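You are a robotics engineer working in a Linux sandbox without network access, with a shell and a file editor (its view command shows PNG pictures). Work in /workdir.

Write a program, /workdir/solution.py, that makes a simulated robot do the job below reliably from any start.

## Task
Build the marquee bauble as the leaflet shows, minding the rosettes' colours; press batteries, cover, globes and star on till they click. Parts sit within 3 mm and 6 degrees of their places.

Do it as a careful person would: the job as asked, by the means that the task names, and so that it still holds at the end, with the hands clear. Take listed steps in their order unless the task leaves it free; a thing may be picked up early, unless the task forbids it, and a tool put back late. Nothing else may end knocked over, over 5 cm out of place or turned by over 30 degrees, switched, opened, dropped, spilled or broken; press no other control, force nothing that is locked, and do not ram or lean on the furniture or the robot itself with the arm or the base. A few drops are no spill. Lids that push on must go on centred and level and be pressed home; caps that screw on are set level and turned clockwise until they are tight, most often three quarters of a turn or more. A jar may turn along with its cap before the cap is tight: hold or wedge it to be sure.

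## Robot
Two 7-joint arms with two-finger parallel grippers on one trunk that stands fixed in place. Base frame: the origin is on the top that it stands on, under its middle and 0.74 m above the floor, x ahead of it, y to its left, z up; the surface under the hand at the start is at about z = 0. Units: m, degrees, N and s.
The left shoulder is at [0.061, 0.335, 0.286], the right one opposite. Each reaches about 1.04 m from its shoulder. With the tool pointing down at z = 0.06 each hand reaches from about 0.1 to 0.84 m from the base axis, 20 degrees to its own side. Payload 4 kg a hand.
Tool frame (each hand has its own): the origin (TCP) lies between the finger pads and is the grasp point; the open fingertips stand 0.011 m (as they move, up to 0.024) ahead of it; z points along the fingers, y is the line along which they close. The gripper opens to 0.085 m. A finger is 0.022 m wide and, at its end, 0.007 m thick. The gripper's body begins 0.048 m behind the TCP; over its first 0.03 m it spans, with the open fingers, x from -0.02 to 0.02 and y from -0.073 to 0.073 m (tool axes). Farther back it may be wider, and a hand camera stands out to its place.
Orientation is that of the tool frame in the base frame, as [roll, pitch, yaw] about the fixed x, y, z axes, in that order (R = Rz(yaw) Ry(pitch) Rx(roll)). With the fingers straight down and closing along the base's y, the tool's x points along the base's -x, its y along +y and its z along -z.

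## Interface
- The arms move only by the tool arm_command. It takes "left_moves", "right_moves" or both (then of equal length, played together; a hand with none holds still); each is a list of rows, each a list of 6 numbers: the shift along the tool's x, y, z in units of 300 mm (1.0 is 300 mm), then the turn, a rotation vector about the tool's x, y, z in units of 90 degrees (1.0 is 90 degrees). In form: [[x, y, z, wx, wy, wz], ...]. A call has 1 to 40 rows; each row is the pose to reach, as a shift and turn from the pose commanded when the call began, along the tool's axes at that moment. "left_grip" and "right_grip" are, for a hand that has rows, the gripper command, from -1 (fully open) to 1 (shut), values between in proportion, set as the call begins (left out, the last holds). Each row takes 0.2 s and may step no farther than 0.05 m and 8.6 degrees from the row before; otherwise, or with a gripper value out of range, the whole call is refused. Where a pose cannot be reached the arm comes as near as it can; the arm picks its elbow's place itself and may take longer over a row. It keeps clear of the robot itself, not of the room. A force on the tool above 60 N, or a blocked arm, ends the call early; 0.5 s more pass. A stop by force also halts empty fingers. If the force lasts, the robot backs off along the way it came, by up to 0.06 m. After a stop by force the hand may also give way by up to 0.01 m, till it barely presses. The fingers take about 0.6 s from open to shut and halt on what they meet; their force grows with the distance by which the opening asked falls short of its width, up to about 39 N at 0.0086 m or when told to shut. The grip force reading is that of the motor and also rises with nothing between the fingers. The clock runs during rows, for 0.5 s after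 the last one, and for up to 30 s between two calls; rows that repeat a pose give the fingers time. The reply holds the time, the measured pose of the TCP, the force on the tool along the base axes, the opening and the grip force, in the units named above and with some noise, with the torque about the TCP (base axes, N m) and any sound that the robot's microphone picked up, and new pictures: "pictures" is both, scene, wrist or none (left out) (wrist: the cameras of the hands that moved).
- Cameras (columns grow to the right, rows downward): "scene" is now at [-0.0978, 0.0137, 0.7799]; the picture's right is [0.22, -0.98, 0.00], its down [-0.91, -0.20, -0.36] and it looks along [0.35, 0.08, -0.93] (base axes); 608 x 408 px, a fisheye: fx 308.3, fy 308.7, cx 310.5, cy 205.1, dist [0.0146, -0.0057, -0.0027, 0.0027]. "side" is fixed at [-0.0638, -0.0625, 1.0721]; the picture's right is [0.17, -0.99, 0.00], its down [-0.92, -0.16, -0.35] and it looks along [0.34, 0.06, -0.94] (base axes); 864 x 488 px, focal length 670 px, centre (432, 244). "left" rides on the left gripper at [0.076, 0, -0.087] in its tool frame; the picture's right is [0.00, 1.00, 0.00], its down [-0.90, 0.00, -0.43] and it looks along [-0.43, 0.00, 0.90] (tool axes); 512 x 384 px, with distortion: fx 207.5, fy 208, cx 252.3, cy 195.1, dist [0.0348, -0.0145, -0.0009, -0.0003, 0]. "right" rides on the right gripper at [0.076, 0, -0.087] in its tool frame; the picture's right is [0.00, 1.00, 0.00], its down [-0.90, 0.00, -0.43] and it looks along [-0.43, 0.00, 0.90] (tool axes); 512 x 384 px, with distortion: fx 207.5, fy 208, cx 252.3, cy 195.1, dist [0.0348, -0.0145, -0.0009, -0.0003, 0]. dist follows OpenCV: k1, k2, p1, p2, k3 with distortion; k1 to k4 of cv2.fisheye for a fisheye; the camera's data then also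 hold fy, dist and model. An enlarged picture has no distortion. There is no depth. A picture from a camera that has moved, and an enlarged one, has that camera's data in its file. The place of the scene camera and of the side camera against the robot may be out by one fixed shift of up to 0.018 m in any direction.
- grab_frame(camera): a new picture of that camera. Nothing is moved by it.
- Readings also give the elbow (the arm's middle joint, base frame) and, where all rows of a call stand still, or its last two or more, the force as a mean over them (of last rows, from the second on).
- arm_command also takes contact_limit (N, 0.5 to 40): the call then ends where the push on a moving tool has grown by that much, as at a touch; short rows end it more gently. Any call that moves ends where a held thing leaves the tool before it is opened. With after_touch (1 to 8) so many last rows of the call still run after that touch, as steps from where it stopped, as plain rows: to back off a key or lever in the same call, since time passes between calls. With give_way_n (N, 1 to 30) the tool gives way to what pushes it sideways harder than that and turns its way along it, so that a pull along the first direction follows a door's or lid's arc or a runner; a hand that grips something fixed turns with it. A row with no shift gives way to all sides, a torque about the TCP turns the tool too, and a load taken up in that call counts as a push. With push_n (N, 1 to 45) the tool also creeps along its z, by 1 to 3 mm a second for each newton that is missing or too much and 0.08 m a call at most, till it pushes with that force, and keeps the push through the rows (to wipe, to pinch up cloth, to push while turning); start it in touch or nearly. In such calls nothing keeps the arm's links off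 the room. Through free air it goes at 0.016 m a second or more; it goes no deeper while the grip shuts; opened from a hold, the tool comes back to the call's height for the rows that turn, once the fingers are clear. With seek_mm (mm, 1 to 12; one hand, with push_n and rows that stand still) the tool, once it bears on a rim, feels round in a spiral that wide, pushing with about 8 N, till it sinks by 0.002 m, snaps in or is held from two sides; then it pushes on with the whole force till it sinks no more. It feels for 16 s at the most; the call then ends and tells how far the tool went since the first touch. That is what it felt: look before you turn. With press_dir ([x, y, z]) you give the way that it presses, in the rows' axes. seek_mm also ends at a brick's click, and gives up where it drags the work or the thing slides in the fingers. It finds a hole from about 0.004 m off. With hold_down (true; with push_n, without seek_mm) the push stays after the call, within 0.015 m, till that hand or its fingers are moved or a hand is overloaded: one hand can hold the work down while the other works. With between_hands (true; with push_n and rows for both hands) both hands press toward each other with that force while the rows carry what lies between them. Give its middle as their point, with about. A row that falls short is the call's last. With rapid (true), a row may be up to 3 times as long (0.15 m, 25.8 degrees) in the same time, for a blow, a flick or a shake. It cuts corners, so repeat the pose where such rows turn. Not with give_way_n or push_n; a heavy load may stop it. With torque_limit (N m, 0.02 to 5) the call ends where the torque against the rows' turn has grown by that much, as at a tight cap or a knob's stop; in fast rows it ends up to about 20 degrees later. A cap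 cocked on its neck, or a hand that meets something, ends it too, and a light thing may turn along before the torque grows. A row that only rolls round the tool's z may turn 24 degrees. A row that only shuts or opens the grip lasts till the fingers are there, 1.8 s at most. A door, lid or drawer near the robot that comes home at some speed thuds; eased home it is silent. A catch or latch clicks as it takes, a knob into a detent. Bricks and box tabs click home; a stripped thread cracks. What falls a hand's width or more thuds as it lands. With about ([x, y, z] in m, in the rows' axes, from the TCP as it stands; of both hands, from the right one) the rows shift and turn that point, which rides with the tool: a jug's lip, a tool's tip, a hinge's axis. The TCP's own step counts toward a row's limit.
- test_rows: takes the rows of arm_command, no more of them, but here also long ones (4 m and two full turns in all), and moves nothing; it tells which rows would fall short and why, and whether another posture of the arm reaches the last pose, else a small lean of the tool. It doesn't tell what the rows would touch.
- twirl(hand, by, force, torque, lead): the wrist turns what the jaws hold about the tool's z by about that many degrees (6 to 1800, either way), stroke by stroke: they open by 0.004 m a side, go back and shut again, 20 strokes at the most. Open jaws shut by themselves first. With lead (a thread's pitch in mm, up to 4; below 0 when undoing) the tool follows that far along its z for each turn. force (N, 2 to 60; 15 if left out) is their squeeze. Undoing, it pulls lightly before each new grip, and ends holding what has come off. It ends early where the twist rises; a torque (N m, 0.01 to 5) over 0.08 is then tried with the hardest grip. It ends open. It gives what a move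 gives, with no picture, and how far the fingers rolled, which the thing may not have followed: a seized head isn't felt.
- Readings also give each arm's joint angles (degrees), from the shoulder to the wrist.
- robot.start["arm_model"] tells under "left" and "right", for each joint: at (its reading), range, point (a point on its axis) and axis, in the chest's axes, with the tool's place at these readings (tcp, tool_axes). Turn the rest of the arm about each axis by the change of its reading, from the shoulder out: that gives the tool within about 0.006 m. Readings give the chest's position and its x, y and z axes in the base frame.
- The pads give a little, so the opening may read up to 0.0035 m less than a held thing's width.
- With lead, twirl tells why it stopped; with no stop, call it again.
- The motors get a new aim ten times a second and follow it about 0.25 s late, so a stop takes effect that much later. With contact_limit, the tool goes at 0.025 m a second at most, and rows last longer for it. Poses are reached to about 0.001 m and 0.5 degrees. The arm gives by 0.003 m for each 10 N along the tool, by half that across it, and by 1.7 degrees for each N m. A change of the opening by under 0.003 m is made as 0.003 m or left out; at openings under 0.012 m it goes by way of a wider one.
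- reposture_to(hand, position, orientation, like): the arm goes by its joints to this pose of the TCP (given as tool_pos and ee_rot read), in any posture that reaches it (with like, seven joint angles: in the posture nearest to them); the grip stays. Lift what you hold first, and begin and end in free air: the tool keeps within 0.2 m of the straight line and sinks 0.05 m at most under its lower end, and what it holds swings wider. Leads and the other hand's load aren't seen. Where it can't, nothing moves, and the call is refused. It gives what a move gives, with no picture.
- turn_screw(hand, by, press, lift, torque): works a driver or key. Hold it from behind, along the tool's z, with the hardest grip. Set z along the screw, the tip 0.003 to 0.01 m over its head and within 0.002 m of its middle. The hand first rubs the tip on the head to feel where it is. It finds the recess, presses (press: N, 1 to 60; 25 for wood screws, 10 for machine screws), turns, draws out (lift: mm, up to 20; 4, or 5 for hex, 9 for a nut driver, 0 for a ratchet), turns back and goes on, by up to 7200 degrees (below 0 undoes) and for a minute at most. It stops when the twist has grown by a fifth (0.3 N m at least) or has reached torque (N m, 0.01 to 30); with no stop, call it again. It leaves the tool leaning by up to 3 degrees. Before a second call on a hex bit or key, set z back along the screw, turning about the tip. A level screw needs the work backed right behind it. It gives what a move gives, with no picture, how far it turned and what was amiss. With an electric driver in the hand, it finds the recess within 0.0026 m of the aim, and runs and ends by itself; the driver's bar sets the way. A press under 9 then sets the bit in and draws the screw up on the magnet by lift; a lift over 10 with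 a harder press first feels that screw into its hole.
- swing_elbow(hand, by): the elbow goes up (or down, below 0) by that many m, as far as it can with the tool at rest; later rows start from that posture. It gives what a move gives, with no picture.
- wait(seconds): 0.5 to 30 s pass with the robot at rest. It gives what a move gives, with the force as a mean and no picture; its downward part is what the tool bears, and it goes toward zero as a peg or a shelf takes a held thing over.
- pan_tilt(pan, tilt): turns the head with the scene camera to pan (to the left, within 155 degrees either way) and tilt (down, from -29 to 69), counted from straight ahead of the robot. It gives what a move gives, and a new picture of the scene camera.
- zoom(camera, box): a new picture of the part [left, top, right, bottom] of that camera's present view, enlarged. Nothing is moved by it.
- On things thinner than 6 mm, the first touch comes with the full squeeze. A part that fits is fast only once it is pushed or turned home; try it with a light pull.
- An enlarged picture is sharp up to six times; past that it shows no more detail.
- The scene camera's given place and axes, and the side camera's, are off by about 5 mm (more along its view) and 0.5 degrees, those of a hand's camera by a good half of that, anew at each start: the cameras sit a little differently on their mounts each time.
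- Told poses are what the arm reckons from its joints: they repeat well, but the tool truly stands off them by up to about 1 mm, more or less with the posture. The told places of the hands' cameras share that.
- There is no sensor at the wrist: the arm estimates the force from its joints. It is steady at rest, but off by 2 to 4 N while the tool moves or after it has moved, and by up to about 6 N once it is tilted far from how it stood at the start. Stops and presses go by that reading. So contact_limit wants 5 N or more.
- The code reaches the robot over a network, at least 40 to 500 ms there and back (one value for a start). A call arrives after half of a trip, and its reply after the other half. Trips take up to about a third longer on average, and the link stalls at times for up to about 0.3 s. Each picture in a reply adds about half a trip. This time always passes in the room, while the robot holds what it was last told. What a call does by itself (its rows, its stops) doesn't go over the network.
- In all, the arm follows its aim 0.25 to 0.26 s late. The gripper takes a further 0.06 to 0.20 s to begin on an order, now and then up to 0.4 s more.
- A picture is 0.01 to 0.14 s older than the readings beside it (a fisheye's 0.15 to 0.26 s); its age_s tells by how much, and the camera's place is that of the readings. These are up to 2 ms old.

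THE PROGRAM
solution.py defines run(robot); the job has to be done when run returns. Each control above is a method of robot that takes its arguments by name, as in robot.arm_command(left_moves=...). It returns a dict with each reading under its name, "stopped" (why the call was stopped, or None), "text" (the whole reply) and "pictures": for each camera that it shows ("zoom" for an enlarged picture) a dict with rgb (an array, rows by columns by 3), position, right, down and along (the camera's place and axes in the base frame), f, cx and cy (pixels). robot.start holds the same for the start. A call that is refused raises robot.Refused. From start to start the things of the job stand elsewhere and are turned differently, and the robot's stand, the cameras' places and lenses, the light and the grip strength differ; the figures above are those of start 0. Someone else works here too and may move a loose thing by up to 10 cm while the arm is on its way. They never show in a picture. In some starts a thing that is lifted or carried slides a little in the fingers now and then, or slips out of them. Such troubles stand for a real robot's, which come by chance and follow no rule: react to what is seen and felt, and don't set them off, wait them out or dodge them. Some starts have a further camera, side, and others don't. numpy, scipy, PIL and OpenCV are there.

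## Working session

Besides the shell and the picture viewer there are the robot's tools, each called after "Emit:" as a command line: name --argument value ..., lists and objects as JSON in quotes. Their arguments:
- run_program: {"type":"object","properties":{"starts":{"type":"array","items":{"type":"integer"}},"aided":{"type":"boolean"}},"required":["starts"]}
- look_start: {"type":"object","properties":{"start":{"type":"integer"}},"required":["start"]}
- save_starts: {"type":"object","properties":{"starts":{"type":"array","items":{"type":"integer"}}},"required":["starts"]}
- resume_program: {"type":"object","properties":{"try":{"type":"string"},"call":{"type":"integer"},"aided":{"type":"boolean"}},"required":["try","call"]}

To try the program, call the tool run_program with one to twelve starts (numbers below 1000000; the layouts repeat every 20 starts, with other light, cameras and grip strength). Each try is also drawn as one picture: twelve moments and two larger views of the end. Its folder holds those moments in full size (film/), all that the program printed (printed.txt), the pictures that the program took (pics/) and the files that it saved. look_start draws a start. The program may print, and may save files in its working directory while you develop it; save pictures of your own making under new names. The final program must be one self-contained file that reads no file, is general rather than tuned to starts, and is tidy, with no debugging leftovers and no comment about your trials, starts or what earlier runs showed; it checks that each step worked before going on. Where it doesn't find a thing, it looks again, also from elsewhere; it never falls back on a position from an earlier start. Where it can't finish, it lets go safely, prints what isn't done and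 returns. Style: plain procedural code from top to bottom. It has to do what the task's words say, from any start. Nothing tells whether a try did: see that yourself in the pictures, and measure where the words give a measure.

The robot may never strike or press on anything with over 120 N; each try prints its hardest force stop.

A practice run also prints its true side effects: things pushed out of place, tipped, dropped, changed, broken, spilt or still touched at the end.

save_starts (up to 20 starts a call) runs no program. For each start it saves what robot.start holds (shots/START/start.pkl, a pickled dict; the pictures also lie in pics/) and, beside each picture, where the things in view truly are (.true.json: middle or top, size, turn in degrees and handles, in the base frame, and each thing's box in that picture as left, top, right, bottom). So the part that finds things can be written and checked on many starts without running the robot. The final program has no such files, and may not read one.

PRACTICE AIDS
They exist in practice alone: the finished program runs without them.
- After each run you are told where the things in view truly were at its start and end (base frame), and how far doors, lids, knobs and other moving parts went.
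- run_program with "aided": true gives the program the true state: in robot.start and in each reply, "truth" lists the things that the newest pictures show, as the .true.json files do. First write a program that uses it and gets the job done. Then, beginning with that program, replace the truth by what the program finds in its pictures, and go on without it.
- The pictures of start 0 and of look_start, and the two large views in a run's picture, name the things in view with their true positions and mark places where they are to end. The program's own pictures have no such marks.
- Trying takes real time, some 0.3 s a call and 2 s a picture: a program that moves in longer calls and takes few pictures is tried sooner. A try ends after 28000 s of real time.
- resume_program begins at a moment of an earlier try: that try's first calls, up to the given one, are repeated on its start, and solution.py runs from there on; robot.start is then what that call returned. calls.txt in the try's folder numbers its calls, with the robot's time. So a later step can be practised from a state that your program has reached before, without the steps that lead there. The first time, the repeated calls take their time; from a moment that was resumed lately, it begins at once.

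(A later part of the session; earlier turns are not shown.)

View /workdir/my/t1.png

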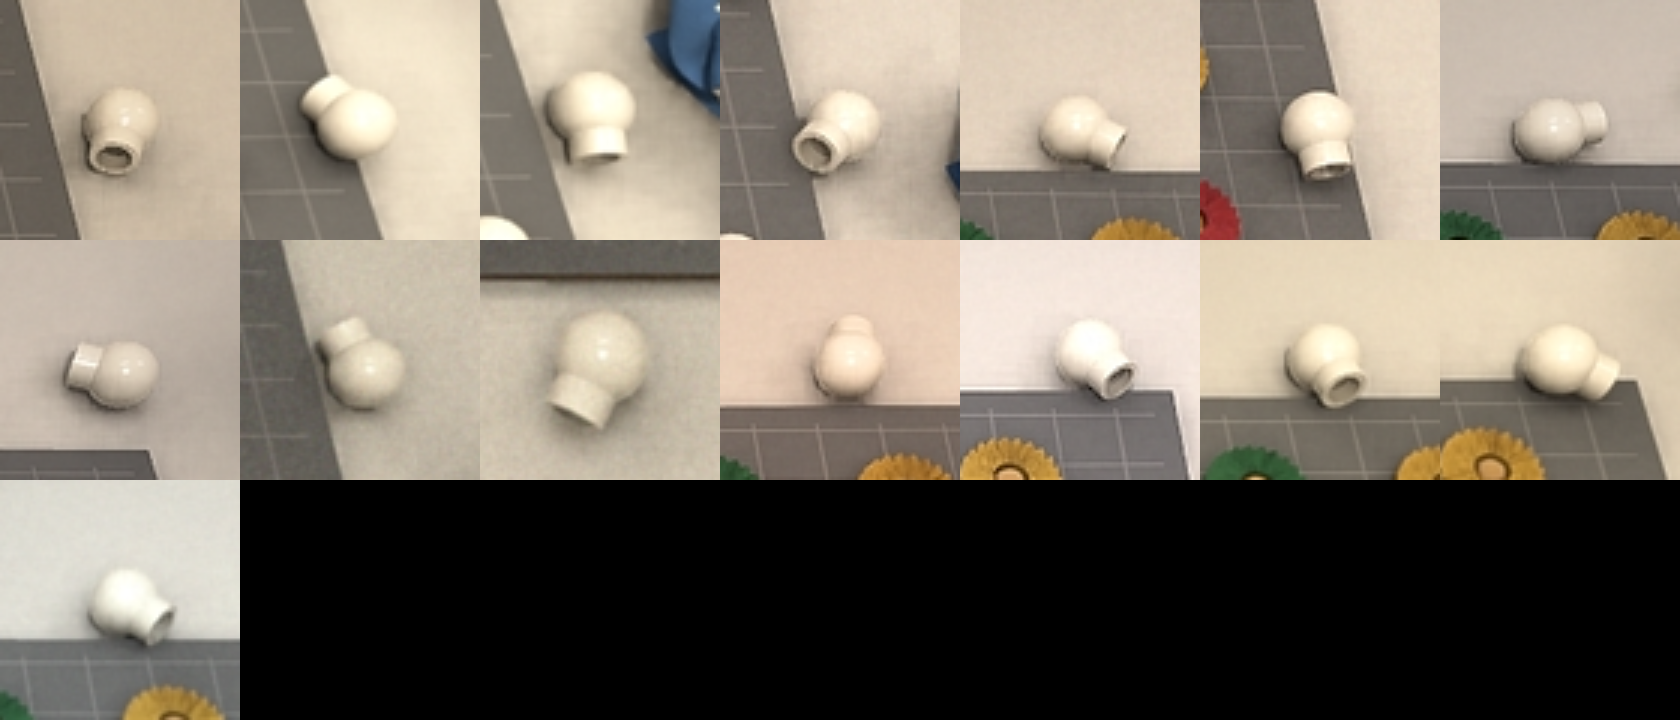

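```bash
cd /workdir && ls my my/src runs && cat my/mk.sh && cat my/src/a_head.py my/src/b_geom.py my/src/c_motion.py my/src/d_camera.py
```

```text
my:
base.py
cal.pkl
cal0.py
cal0_left.npy
cal0_right.npy
collect.py
dev.py
geo.py
lib.py
m1.png
m1.py
m2.png
m2.py
m3.png
m3.py
m4.py
mk.sh
mont.py
o1.txt
o2.txt
obs.pkl
src
t1.png
t2.png
t3.png
t_cal.py
t_cal2.py
t_cal3.py
t_cal4.py
t_find.py
t_find2.py
t_find3.py
t_shape.py
t_shape2.py
t_x.py
tile.py
v1.py
v2.py
v3.py

my/src:
a_head.py
b_geom.py
c_motion.py
d_camera.py
e_parts.py
f_vision.py
g_search.py
h_plan.py
i_look.py
j_work.py

runs:
002_start0
003_start0
004_start0
005_start0
006_start0
007_start0
008_start0
008_start1
009_start0
009_start10
009_start12
009_start15
009_start16
009_start17
009_start2
009_start4
009_start5
009_start7
cd /workdir; cat my/src/*.py > solution.py; [ "$1" = final ] || cat my/dev.py $1 >> solution.py; python3 -c "import solution" ; rm -f log.txt; wc -l solution.py
"""Builds the marquee bauble: batteries, cover, insert, rosettes, globes and star, in the leaflet's order."""
import functools
import itertools
import re

import cv2
import numpy as np
from scipy.ndimage import map_coordinates, maximum_filter
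from scipy.optimize import least_squares
from scipy.spatial.transform import Rotation

MM = 0.001
UP = np.array([0.0, 0.0, 1.0])
HANDS = ("left", "right")

# The robot.
SHOULDER = {"left": np.array([0.061, 0.335, 0.286]), "right": np.array([0.061, -0.335, 0.286])}
SIDE = {"left": 1, "right": -1}
WRIST_BEHIND_TCP = 0.31
WRIST_REACH = (0.248, 0.715)
CAMERA_IN_TOOL = np.array([0.076, 0.0, -0.0865])
CAMERA_AXES_IN_TOOL = np.array([[0.0, -0.903, -0.43], [1.0, 0.0, 0.0], [0.0, -0.43, 0.903]])
FULL_OPENING = 0.085

# The way of working.
CARRY_HEIGHT = 0.125    # of the TCP, on the way from one place to another
STAND_OFF = 0.07        # how far short of a thing the hand takes its last look
STANDING_LEAN = 62      # the most that the tool leans to stand a globe on its neck
ROOMY = 15.0            # a gap in millimetres that is as good as any
SURE_SCORE = 0.35       # sightings over this count as obstacles
GOOD_FIT = 0.7          # the share of an outline that a close look has to bear out

# What the program knows at the moment; filled in as it goes.
aim = {}        # hand -> commanded pose of the TCP
latest = {}     # the newest readings
lens = {}       # camera -> correction of its told place and axes
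plains = {}     # camera -> its newest plain picture
site = {}       # poses of the mat and the tray, and the free spots on the mat
loose = {}      # name -> scores and poses of such things as were seen lying about
placed = []     # name and pose in the tray's frame of what has been built in
held = {}       # the thing in hand: its name, the hand, its pose in the tool frame, the tool's pose at the pick
clicks = []     # the times at which something was heard to snap home


# ---------------------------------------------------------------- geometry

def unit(vector):
    return vector / np.linalg.norm(vector, axis=-1, keepdims=True)


def wrap(angle, period=360.0):
    return (angle + period / 2) % period - period / 2


def heading(vector):
    return np.degrees(np.arctan2(vector[1], vector[0]))


def level(angle):
    """The level unit vector with that heading."""
    return np.array([np.cos(np.radians(angle)), np.sin(np.radians(angle)), 0.0])


def turn(vector):
    """The rotation matrix of a rotation vector in degrees."""
    return Rotation.from_rotvec(vector, degrees=True).as_matrix()


def turn_vector(matrix):
    return Rotation.from_matrix(matrix).as_rotvec(degrees=True)


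def frame(position, axes=None):
    """A pose as a 4 x 4 matrix."""
    pose = np.eye(4)
    pose[:3, 3] = position
    if axes is not None:
        pose[:3, :3] = axes
    return pose


def apply(pose, points):
    return np.asarray(points) @ pose[:3, :3].T + pose[:3, 3]


def shifted(pose, shift):
    return frame(shift) @ pose


def leaning(lean):
    """The rotation that tips the vertical towards the level vector lean, by its length in degrees."""
    return turn([-lean[1], lean[0], 0.0])


def lean_of(axis):
    """The lean that tips the vertical onto this axis."""
    sine = np.hypot(axis[0], axis[1])
    return axis[:2] / max(sine, 1e-9) * np.degrees(np.arctan2(sine, axis[2]))


def tool_axes(yaw, lean=(0.0, 0.0)):
    """Fingers down, the camera on the side that yaw points to, the wrist leaning towards lean."""
    return leaning(lean) @ np.column_stack([level(yaw), level(yaw - 90), -UP])


def yaw_and_lean(pose):
    lean = lean_of(-pose[:3, 2])
    return heading(leaning(lean).T @ pose[:3, 0]), lean


def wrist_of(pose):
    return pose[:3, 3] - WRIST_BEHIND_TCP * pose[:3, 2]


def fingertip(opening):
    """How far the fingertips stand ahead of the TCP."""
    return np.interp(opening, [0, 0.015, 0.027, 0.042, 0.06, 0.085], [24, 24, 23.5, 22, 19, 11]) * MM


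# ---------------------------------------------------------------- moving

def measured(hand):
    axes = Rotation.from_euler("xyz", latest[hand + "_ee_rot"], degrees=True).as_matrix()
    return frame(latest[hand + "_tool_pos"], axes)


def opening(hand):
    return latest[hand + "_opening"]


def twist(hand, pose):
    """About what the last joint reads at this pose."""
    bearing = heading(wrist_of(pose) - SHOULDER[hand])
    return wrap(SIDE[hand] * (bearing - yaw_and_lean(pose)[0]) - 20)


def within_reach(hand, pose):
    return WRIST_REACH[0] <= np.linalg.norm(wrist_of(pose) - SHOULDER[hand]) <= WRIST_REACH[1]


def stretch(start, goal, step, sweep, extra_turn=0.0):
    """Poses from start to goal, at most step apart and turning by at most sweep."""
    yaw, lean = yaw_and_lean(start)
    goal_yaw, goal_lean = yaw_and_lean(goal)
    yaw_change = wrap(goal_yaw - yaw) + extra_turn
    shift = goal[:3, 3] - start[:3, 3]
    angle = abs(yaw_change) + np.linalg.norm(goal_lean - lean)
    count = int(max(1, np.ceil(np.linalg.norm(shift) / step), np.ceil(angle / sweep)))
    return [frame(start[:3, 3] + part * shift, tool_axes(yaw + part * yaw_change, lean + part * (goal_lean - lean)))
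            for part in np.arange(1, count + 1) / count]


def route(hand, goal):
    """A way through free air that keeps the wrist off the shoulder and its last joint off the stops."""
    start = aim[hand]
    now = latest[hand + "_joint angles"][6]
    bearings = [heading(wrist_of(pose) - SHOULDER[hand]) for pose in (start, goal)]
    yaw_change = wrap(yaw_and_lean(goal)[0] - yaw_and_lean(start)[0])
    then = now + wrap(twist(hand, start) - now) + SIDE[hand] * (wrap(bearings[1] - bearings[0]) - yaw_change)
    poses = stretch(start, goal, 0.05, 15.0, SIDE[hand] * (then - wrap(then)))
    for pose in poses[:-1]:
        gap = wrist_of(pose) - SHOULDER[hand]
        least = np.sqrt(max(WRIST_REACH[0] ** 2 - gap[2] ** 2, 0.0))
        pose[:2, 3] += unit(gap[:2]) * max(0.0, least - np.linalg.norm(gap[:2]))
    return poses


def as_rows(start, poses):
    rows, before = [], np.zeros(3)
    for pose in poses:
        step = np.linalg.inv(start) @ pose
        vector = turn_vector(step[:3, :3])
        other = vector - 360 * vector / max(np.linalg.norm(vector), 1e-9)
        before = other if np.linalg.norm(other - before) < np.linalg.norm(vector - before) - 90 else vector
        rows.append([float(value) for value in np.concatenate([step[:3, 3] / 0.3, before / 90])])
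    return rows


def can_follow(robot, hand, poses):
    sparse = poses[::-1][::1 + len(poses) // 40][::-1]
    return "fall short" not in robot.test_rows(**{hand + "_moves": as_rows(aim[hand], sparse)})["text"]


def play(robot, hand, poses, width=None, **options):
    """One arm_command through these poses; keeps track of the commanded pose."""
    start, goal = aim[hand], poses[-1]
    if width is not None:
        options[hand + "_grip"] = float(np.clip(1 - 2 * width / FULL_OPENING, -1, 1))
    reply = robot.arm_command(**{hand + "_moves": as_rows(start, poses)}, **options)
    latest.update(reply)
    if re.search(r"heard:.*(snap|click)", reply["text"]):
        clicks.append(reply["time_s"])
    now = measured(hand)
    way = goal[:3, 3] - start[:3, 3]
    if reply["stopped"] and "row's line" in reply["stopped"] and np.linalg.norm(way) > MM:
        aim[hand] = frame(start[:3, 3] + unit(way) * ((now - start)[:3, 3] @ unit(way)), goal[:3, :3])
    elif reply["stopped"]:
        aim[hand] = now
    else:
        aim[hand] = goal
    return reply


def off_by(hand, pose):
    """How far the tool stands from a pose, in metres and degrees."""
    gap = np.linalg.inv(pose) @ measured(hand)
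    return np.linalg.norm(gap[:3, 3]), np.linalg.norm(turn_vector(gap[:3, :3]))


def follow(robot, hand, poses, width=None, **options):
    """Plays a way of any length and comes to rest; False if the tool did not get there."""
    poses = poses + poses[-1:]
    while poses:
        turned = np.cumsum([np.linalg.norm(turn_vector(a[:3, :3].T @ b[:3, :3]))
                            for a, b in zip([aim[hand]] + poses, poses)])
        count = min(40, np.searchsorted(turned, 170.0))
        if play(robot, hand, poses[:count], width, **options)["stopped"]:
            return False
        poses = poses[count:]
    distance, angle = off_by(hand, aim[hand])
    if distance > 2 * MM or angle > 1.2:
        aim[hand] = measured(hand)
        return False
    return True


def move(robot, hand, goal, width=None, step=0.03):
    """Goes straight to a pose nearby."""
    return any(follow(robot, hand, stretch(aim[hand], goal, step, 8.0), width) for _ in range(2))


def swing(robot, hand, goal, width=None):
    """Goes to a pose in free air, by the joints if there is no smooth way."""
    for _ in range(2):
        if follow(robot, hand, route(hand, goal), width, rapid=True):
            return True
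    angles = Rotation.from_matrix(goal[:3, :3]).as_euler("xyz", degrees=True)
    try:
        latest.update(robot.reposture_to(hand=hand, position=goal[:3, 3].tolist(), orientation=angles.tolist()))
    except robot.Refused:
        return False
    aim[hand] = measured(hand)
    return off_by(hand, goal)[0] < 5 * MM


def travel(robot, hand, goal, width=None):
    """Goes from one raised pose to another, and keeps back from the leaflet on the way."""
    if np.linalg.norm((goal - aim[hand])[:3]) > 0.3:
        for pose in (aim[hand], goal):
            if pose[0, 3] > 0.53:
                swing(robot, hand, shifted(pose, [0.5 - pose[0, 3], 0, 0.02]))
    return swing(robot, hand, goal, width)


def home_in(robot, hand, goal):
    """Goes to a pose nearby and takes out what the arm falls short by."""
    for attempt in range(4):
        rest = goal @ np.linalg.inv(measured(hand))
        distance, angle = off_by(hand, goal)
        if distance < 0.35 * MM and angle < 0.35:
            break
        if not move(robot, hand, rest @ aim[hand] if attempt else goal, step=0.02):
            return False
    return True


def feel(robot, hand, shift, force=8.0):
    """Shifts the tool slowly; True if it met something."""
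    goal = shifted(aim[hand], shift)
    return bool(play(robot, hand, stretch(aim[hand], goal, 4 * MM, 8.0) + [goal], contact_limit=force)["stopped"])


def back_off(robot, hand, shift):
    """Draws the tool away from where it stands."""
    goal = shifted(measured(hand), shift)
    move(robot, hand, goal)


def set_grip(robot, hand, width):
    play(robot, hand, [aim[hand]], width)


def park(robot, hand):
    goal = frame([0.33, SIDE[hand] * 0.50, 0.30], tool_axes(-SIDE[hand] * 90))
    if off_by(hand, goal)[0] > 0.02:
        travel(robot, hand, goal)


def make_room(robot, hand):
    park(robot, HANDS[1 - HANDS.index(hand)])


# ---------------------------------------------------------------- pictures

def camera_axes(picture):
    left, _, right = np.linalg.svd(np.column_stack([picture["right"], picture["down"], picture["along"]]))
    return left @ right


def plain_pixels(picture, camera_pose, points):
    """Where points lie in a camera's plain picture, well enough to aim a zoom."""
    x, y, z = apply(np.linalg.inv(camera_pose), points).T
    radius = np.maximum(np.hypot(x, y), 1e-9)
    angle = np.arctan2(radius, z)
    bent = angle if picture.get("model") == "fisheye" else np.tan(np.minimum(angle, 1.2))
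    return picture["f"] * np.column_stack([x, y]) * (bent / radius)[:, None] + [picture["cx"], picture["cy"]]


def zoom_on(robot, camera, points, margin):
    """An enlarged picture that shows these points with a margin around them."""
    plain = plains[camera]
    if camera in HANDS:
        camera_pose = measured(camera) @ frame(CAMERA_IN_TOOL, CAMERA_AXES_IN_TOOL)
    else:
        camera_pose = frame(plain["position"], camera_axes(plain))
    points = np.atleast_2d(points)
    pixels = plain_pixels(plain, camera_pose, points)
    size = np.array(plain["rgb"].shape[1::-1], float)
    half = np.ptp(pixels, axis=0) / 2 + plain["f"] * margin / np.linalg.norm(points.mean(0) - camera_pose[:3, 3])
    shape = size if camera in HANDS else np.full(2, size[0])
    half = np.minimum(shape * max(np.max(half / shape), 1 / 12), size / 2)
    middle = np.clip((pixels.min(0) + pixels.max(0)) / 2, half, size - half)
    box = [int(round(value)) for value in np.concatenate([middle - half, middle + half])]
    picture = robot.zoom(camera=camera, box=box)["pictures"]["zoom"]
    if camera not in HANDS:
        return dict(picture, camera=camera, tool=np.eye(4), blinds=[])
    fingers = [apply(measured(camera), corners) for corners in finger_blocks(opening(camera))]
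    return dict(picture, camera=camera, tool=measured(camera), blinds=fingers)


def turn_head(robot, pan, tilt):
    reply = robot.pan_tilt(pan=pan, tilt=tilt)
    latest.update(reply)
    plains["scene"] = reply["pictures"]["scene"]


def looking_at(point, distance, yaw, lean=(0.0, 0.0)):
    """The tool's pose that has the point in the middle of its camera's picture."""
    axes = tool_axes(yaw, lean)
    return frame(point - axes @ (CAMERA_IN_TOOL + distance * CAMERA_AXES_IN_TOOL[:, 2]), axes)
```

```bash
cd /workdir && cat my/src/e_parts.py my/src/f_vision.py
```

```text
# ---------------------------------------------------------------- shapes

def prism(corners, bottom, top):
    """The corners of an upright prism, from millimetres."""
    return np.array([[x, y, z] for x, y in corners for z in (bottom, top)]) * MM


def cylinder(radius, bottom, top, middle=(0.0, 0.0)):
    angles = np.linspace(0, 2 * np.pi, 32 + int(radius), endpoint=False)
    return prism(radius * np.column_stack([np.cos(angles), np.sin(angles)]) + middle, bottom, top)


def block(xs, ys, bottom, top):
    return prism([(x, y) for x in xs for y in ys], bottom, top)


def ball(radius):
    heights = np.linspace(-1, 1, 1500)
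    angles = np.arange(len(heights)) * np.pi * (3 - np.sqrt(5))
    rings = np.sqrt(1 - heights ** 2)
    return radius * MM * np.column_stack([rings * np.cos(angles), rings * np.sin(angles), heights])


def disc(radius, height, middle=(0.0, 0.0)):
    return cylinder(radius, height - 0.05, height, middle)


def star_point(angle, tip, notch):
    corners = [tip * level(angle), notch * level(angle + 36), np.zeros(3), notch * level(angle - 36)]
    return prism([corner[:2] for corner in corners], -0.7, 0)


# What sets a piece off from its surroundings: weights of its shares of red, green and blue, and of its brightness.
# Where a tint has two sets of weights, either may show the edge.
TINTS = {"red": [(1, -1, 0, 0)], "green": [(-1, 1, 0, 0)], "blue": [(-1, 0, 1, 0)], "gold": [(0, 1.5, -1.5, 0)],
         "wood": [(0.7, 0.7, -1.4, 0)], "light": [(0, 0, 0, 0.4)], "dark": [(0, 0, 0, -0.4)],
         "glitter": [(0, 1.2, -1.2, 0), (0, 0, 0, 0.5)], "white": [(0, 0, 0, 1.2), (0, 0, 0, -1.2)]}

# The tray's frame: on the table under its middle, x towards the battery box. Sizes are in millimetres.
POST_ANGLES = (30, -30, -90, -150, 150, 90)
POSTS = [60 * level(angle)[:2] for angle in POST_ANGLES]
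BOX_AHEAD = 126.8
BOX_SIDES = ((BOX_AHEAD - 34, BOX_AHEAD + 34), (-31, 31))

# Each thing as convex pieces in its own frame. Later pieces hide earlier ones; those without a tint only hide.
SHAPES = {
    "tray": [("gold", block(*BOX_SIDES, 6.3, 33)), ("red", cylinder(96.1, 6, 29.1)),
             ("gold", block(*BOX_SIDES, 31, 33))],
    "posts": [piece for post in POSTS for piece in
              (("light", disc(10.4, 18, post)), (None, cylinder(6.6, 18, 33, post)), ("gold", disc(2.2, 34, post)))],
    "battery": [("blue", cylinder(7.15, -24.2, 24.2)[:, [2, 0, 1]])],
    "cover": [("gold", block((-34, 34), (-28.4, 28.4), -2.5, 0)), ("gold", block((-19, 19), (-7, 7), 0, 10))],
    "insert": [("light", disc(91, 0))] + [("dark", disc(6.85, 0, post)) for post in POSTS]
              + [("wood", cylinder(8.75, 0, 17))],
    "red rosette": [("red", cylinder(20, -2, 2))],
    "green rosette": [("green", cylinder(19.85, -2, 2))],
    "gold rosette": [("gold", cylinder(20, -2, 2))],
    "globe": [("white", ball(13.5)), ("white", cylinder(9.05, -19.5, -9))],
    "star": [("glitter", star_point(angle, 24.9, 13.6)) for angle in range(0, 360, 72)],
}

# How a thing lies about: its usual height, its tilt, and the turn after which it looks the same (0: any turn).
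RESTS = {"tray": (0, 0, 360), "battery": (13.2, 0, 180), "cover": (14, 0, 180), "insert": (13, 0, 60),
         "red rosette": (15.5, 0, 0), "green rosette": (15.5, 0, 0), "gold rosette": (15.5, 0, 0),
         "globe": (17.5, 78, 360), "star": (16, 0, 72)}

# How far off a rough pose may be: along x, y and z in millimetres, and about them in degrees.
SLACK = {name: (9, 9, 5, 8, 8, 20) for name in RESTS} | {"tray": (9, 9, 0.3, 0.1, 0.1, 9),
                                                         "globe": (9, 9, 4, 15, 15, 20)}

# Shares of red, green and blue in a thing's colour, and the half axes of an oval on it that shows the colour.
COLOURS = {"battery": (0.2, 0.36, 0.44), "cover": (0.46, 0.37, 0.17), "star": (0.46, 0.36, 0.18),
           "red rosette": (0.58, 0.21, 0.21), "green rosette": (0.26, 0.44, 0.3), "gold rosette": (0.48, 0.36, 0.16),
           "globe": (0.35, 0.335, 0.315), "insert": (0.35, 0.335, 0.315), "tray": (0.55, 0.23, 0.22)}
INSIDE = {"battery": (21, 5, 0), "cover": (18, 15, 0), "star": (9, 9, 0), "red rosette": (14, 14, 0),
          "green rosette": (14, 14, 0), "gold rosette": (14, 14, 0), "insert": (35, 35, 0), "tray": (30, 30, 0)}

# What stands around the tray, in its frame: the mat, the leaflet that leans back from its foot, and the wall.
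MAT = block((-107, 185), (-397, 397), 0, 6)
LEAFLET_AHEAD, LEAFLET_HALF, LEAFLET_TOP, LEAFLET_SLOPE = 204, 215, 260, 0.577
WALL_AHEAD = 390


def finger_blocks(width):
    """The fingers' rough shape in the tool frame."""
    inner, tip = width / 2 / MM, fingertip(width) / MM
    return [block((-half, half), (side * inner, side * (inner + thick)), tip - back, tip - front)
            for side in (-1, 1) for half, thick, front, back in ((11, 7, 0, 10), (11, 13, 10, 42), (19, 30, 42, 72))]


def hand_blocks(width):
    """The rough shape of the fingers, the gripper's body, the wrist and the camera."""
    half = 40 + 0.4 * width / MM
    return finger_blocks(width) + [block((-22, 22), (-half, half), -80, -46), block((-46, 46), (-46, 46), -320, -80),
                                   block((50, 110), (-28, 28), -128, -72)]


def tray_solids():
    """The tray's floor, posts and rim and the box's walls, as convex pieces."""
    (near, far), (right, left) = BOX_SIDES
    rim = [prism([radius * level(angle + side)[:2] for radius in (93, 96.5) for side in (0, 15)], 6, 29)
           for angle in range(0, 360, 15)]
    walls = [block(xs, (right, left), 6, 33) for xs in ((near, near + 3.5), (far - 3.5, far))]
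    walls += [block((near, far), ys, 6, 33) for ys in ((right, right + 3.5), (left - 3.5, left))]
    posts = [cylinder(radius, 9, top, post) for post in POSTS for radius, top in ((10.4, 18), (6.3, 34))]
    return [cylinder(96, 6, 9), cylinder(12, 9, 18), block(*BOX_SIDES, 6, 20)] + rim + walls + posts


# How each thing is held: the point between the pads, the width there, how much less the jaws are asked for,
# how far the fingertips may reach past the point, the sides for the camera, and how far the tool may lean.
ROUND = range(0, 360, 15)
GRIPS = {"battery": ((0, 0, 0), 14.3, 9, (3.5,), (0, 180), 15),
         "cover": ((0, 0, 6), 14.1, 9, (3.5,), (0, 180), 10),
         "insert": ((0, 0, 11), 17.6, 9, (7,), ROUND, 15),
         "globe": ((0, 0, 0), 27, 4, (6.5, 4.5), ROUND, 30),
         "star": ((3, 0, -2.75), 42, 5, (5.5, 4), (90, 270), 35)}
GRIPS |= {name: ((0, 0, 0), 40, 3, (3.2, 1.2), ROUND, 15) for name in SHAPES if "rosette" in name}

# How each thing goes in: its height when it rests in its seat, how far above that it begins to mate,
# and how high over its origin it is pressed (None: it only lies there).
SEATS = {"battery": (29.5, 5, 7.2), "cover": (35.5, 3, 10), "insert": (21, 16, None),
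         "globe": (49, 5, 13.5), "star": (49, 5, 0)}
SEATS |= {name: (23.5, 13, None) for name in SHAPES if "rosette" in name}


# ---------------------------------------------------------------- fitting shapes to pictures

def nudged(pose, change, axes=np.eye(3)):
    """The pose shifted (mm) and turned (degrees) about its own origin, along the given axes."""
    return frame(pose[:3, 3] + axes @ change[:3] * MM, turn(axes @ change[3:]) @ pose[:3, :3])


def eye(picture, change=None):
    """The true pose of a picture's camera."""
    change = lens.get(picture["camera"], np.zeros(6)) if change is None else change
    return nudged(frame(picture["position"], camera_axes(picture)), change, picture["tool"][:3, :3])


def project(picture, camera_pose, points):
    local = (points - camera_pose[:3, 3]) @ camera_pose[:3, :3]
    return picture["f"] * local[..., :2] / np.maximum(local[..., 2:], 0.01) + [picture["cx"], picture["cy"]]


def on_plane(picture, camera_pose, pixels, height):
    rays = np.insert((pixels - [picture["cx"], picture["cy"]]) / picture["f"], 2, 1.0, axis=-1) @ camera_pose[:3, :3].T
    return camera_pose[:3, 3] + rays * (height - camera_pose[2, 3]) / rays[..., 2:]


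def tinted(picture, weights):
    """How strongly each pixel answers to a tint's weights."""
    if weights not in picture:
        rgb = cv2.GaussianBlur(picture["rgb"].astype(np.float32), (0, 0), 0.8) + 12
        total = rgb.sum(axis=2)
        picture[weights] = 0.25 * np.tanh(rgb @ np.float32(weights[:3]) / total / 0.25) + weights[3] * np.log(total)
    return picture[weights]


def sample(image, pixels):
    return map_coordinates(image, [pixels[..., 1], pixels[..., 0]], order=1, mode="nearest")


def hull_of(pixels):
    """The outline of a convex piece: its corners' numbers, the corners, and the sides' lengths and outward normals."""
    order = cv2.convexHull(pixels.astype(np.float32), returnPoints=False)[:, 0]
    sides = np.roll(pixels[order], -1, axis=0) - pixels[order]
    lengths = np.maximum(np.linalg.norm(sides, axis=1), 1e-9)
    return order, pixels[order], lengths, sides[:, ::-1] * [1, -1] / lengths[:, None]


def within(hull, pixels, margin=0.0):
    _, corners, _, normals = hull
    return (pixels @ normals.T - (corners * normals).sum(axis=1)).max(axis=1) < margin


def outline(picture, shape, pose, clipped=True):
    """Points along the shape's visible outline: in its own frame, their normals in the picture, and their tints."""
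    camera_pose = eye(picture)
    scale = picture["f"] * MM / np.linalg.norm(pose[:3, 3] - camera_pose[:3, 3])
    hulls = [hull_of(project(picture, camera_pose, apply(pose, corners))) for _, corners in shape]
    blinds = [hull_of(project(picture, camera_pose, corners)) for corners in picture["blinds"] if clipped]
    found = []
    for number, ((tint, corners), (order, _, lengths, normals)) in enumerate(zip(shape, hulls)):
        marks = np.append(0.0, np.cumsum(lengths))
        places = np.arange(0.5, marks[-1], max(2.0, 1.2 * scale))
        points = np.column_stack([np.interp(places, marks, row) for row in corners[np.append(order, order[0])].T])
        normals = normals[np.searchsorted(marks, places) - 1]
        pixels = project(picture, camera_pose, apply(pose, points))
        shown = np.full(len(points), tint is not None)
        for other, hull in enumerate(hulls):
            if other > number or (other < number and shape[other][0] == tint):
                shown &= ~within(hull, pixels + 0.7 * scale * normals)
        for hull in blinds:
            shown &= ~within(hull, pixels, 1.5 * scale)
        if clipped:
            shown &= np.all((pixels > 3) & (pixels < np.array(picture["rgb"].shape[1::-1]) - 4), axis=1)
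        found.append((points[shown], normals[shown], np.full(shown.sum(), str(tint))))
    return [np.concatenate(column) for column in zip(*found)] + [scale]


def edges(picture, shape, pose, span):
    """Seeks the edge within span millimetres of each outline point."""
    points, normals, tints, scale = outline(picture, shape, pose)
    pixels = project(picture, eye(picture), apply(pose, points))
    reach = int(max(span * scale, 2.0)) + 2
    steps = np.arange(-reach, reach + 1.0)
    offsets, strengths = np.zeros(len(points)), np.zeros(len(points))
    for tint in np.unique(tints):
        chosen = tints == tint
        across = pixels[chosen, None] + steps[:, None] * normals[chosen, None]
        along = normals[chosen, None, ::-1] * [1, -1]
        profiles = np.mean([[sample(tinted(picture, weights), across + side * along) for weights in TINTS[tint]]
                            for side in (-1.5, 0, 1.5)], axis=0)
        fall = (profiles[..., :-2] - profiles[..., 2:]).max(axis=0)
        before, here, after = fall[:, :-2], fall[:, 1:-1], fall[:, 2:]
        merit = np.where((here >= before) & (here > after), here, 0) * np.exp(-(steps[2:-2] / reach) ** 2)
        best = np.arange(len(merit)), merit.argmax(axis=1)
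        bend = np.minimum(before[best] - 2 * here[best] + after[best], -1e-9)
        offsets[chosen] = steps[2:-2][best[1]] + np.clip((before[best] - after[best]) / (2 * bend), -0.5, 0.5)
        strengths[chosen] = merit[best]
    return {"points": points, "normals": normals, "pixels": pixels + offsets[:, None] * normals, "scale": scale,
            "offsets": offsets, "weights": np.clip(strengths / 0.03, 0, 1)}


def misfit(change, pictures, found, start, slack, axes, span):
    """What fit makes small: the edges' distances from the outline, and the change against its slack."""
    pose, gaps = nudged(start, change[:6], axes), []
    for picture, edge in zip(pictures, found):
        camera_pose = eye(picture, change[6:] if len(change) > 6 else None)
        gap = ((project(picture, camera_pose, apply(pose, edge["points"])) - edge["pixels"]) * edge["normals"]).sum(1)
        soft = max(span / 4, 0.5 / edge["scale"])
        gap = soft * np.sign(gap) * np.sqrt(np.log1p((gap / edge["scale"] / soft) ** 2))
        gaps.append(25 * gap * np.sqrt(edge["weights"] / max(len(gap), 40)))
    return np.concatenate(gaps + [change / slack])


def agreement(picture, shape, pose):
    """The share of the shape's outline that the picture bears out."""
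    edge = edges(picture, shape, pose, 2.5)
    whole = len(outline(picture, shape, pose, clipped=False)[0])
    near = np.abs(edge["offsets"]) < max(0.5 * edge["scale"], 1.0)
    return (near * edge["weights"]).sum() / max(len(near), 0.3 * whole, 1)


def fit(pictures, shape, start, slack, axes=np.eye(3), spans=(4, 2.5, 1.5, 0.8, 0.8)):
    """The pose near start that fits the pictures best, and how well. slack tells how far it may be expected to
    shift and turn along the axes; with six more values, the camera's correction is found as well."""
    change, pose = np.append(np.zeros(6), lens.get(pictures[0]["camera"], np.zeros(6)))[:len(slack)], start
    for span in spans:
        found = [edges(picture, shape, pose, span) for picture in pictures]
        change = least_squares(misfit, change, method="lm", xtol=1e-4,
                               args=(pictures, found, start, np.array(slack, float), axes, span)).x
        pose = nudged(start, change[:6], axes)
        if len(change) > 6:
            lens[pictures[0]["camera"]] = change[6:]
    return pose, np.mean([agreement(picture, shape, pose) for picture in pictures])
```

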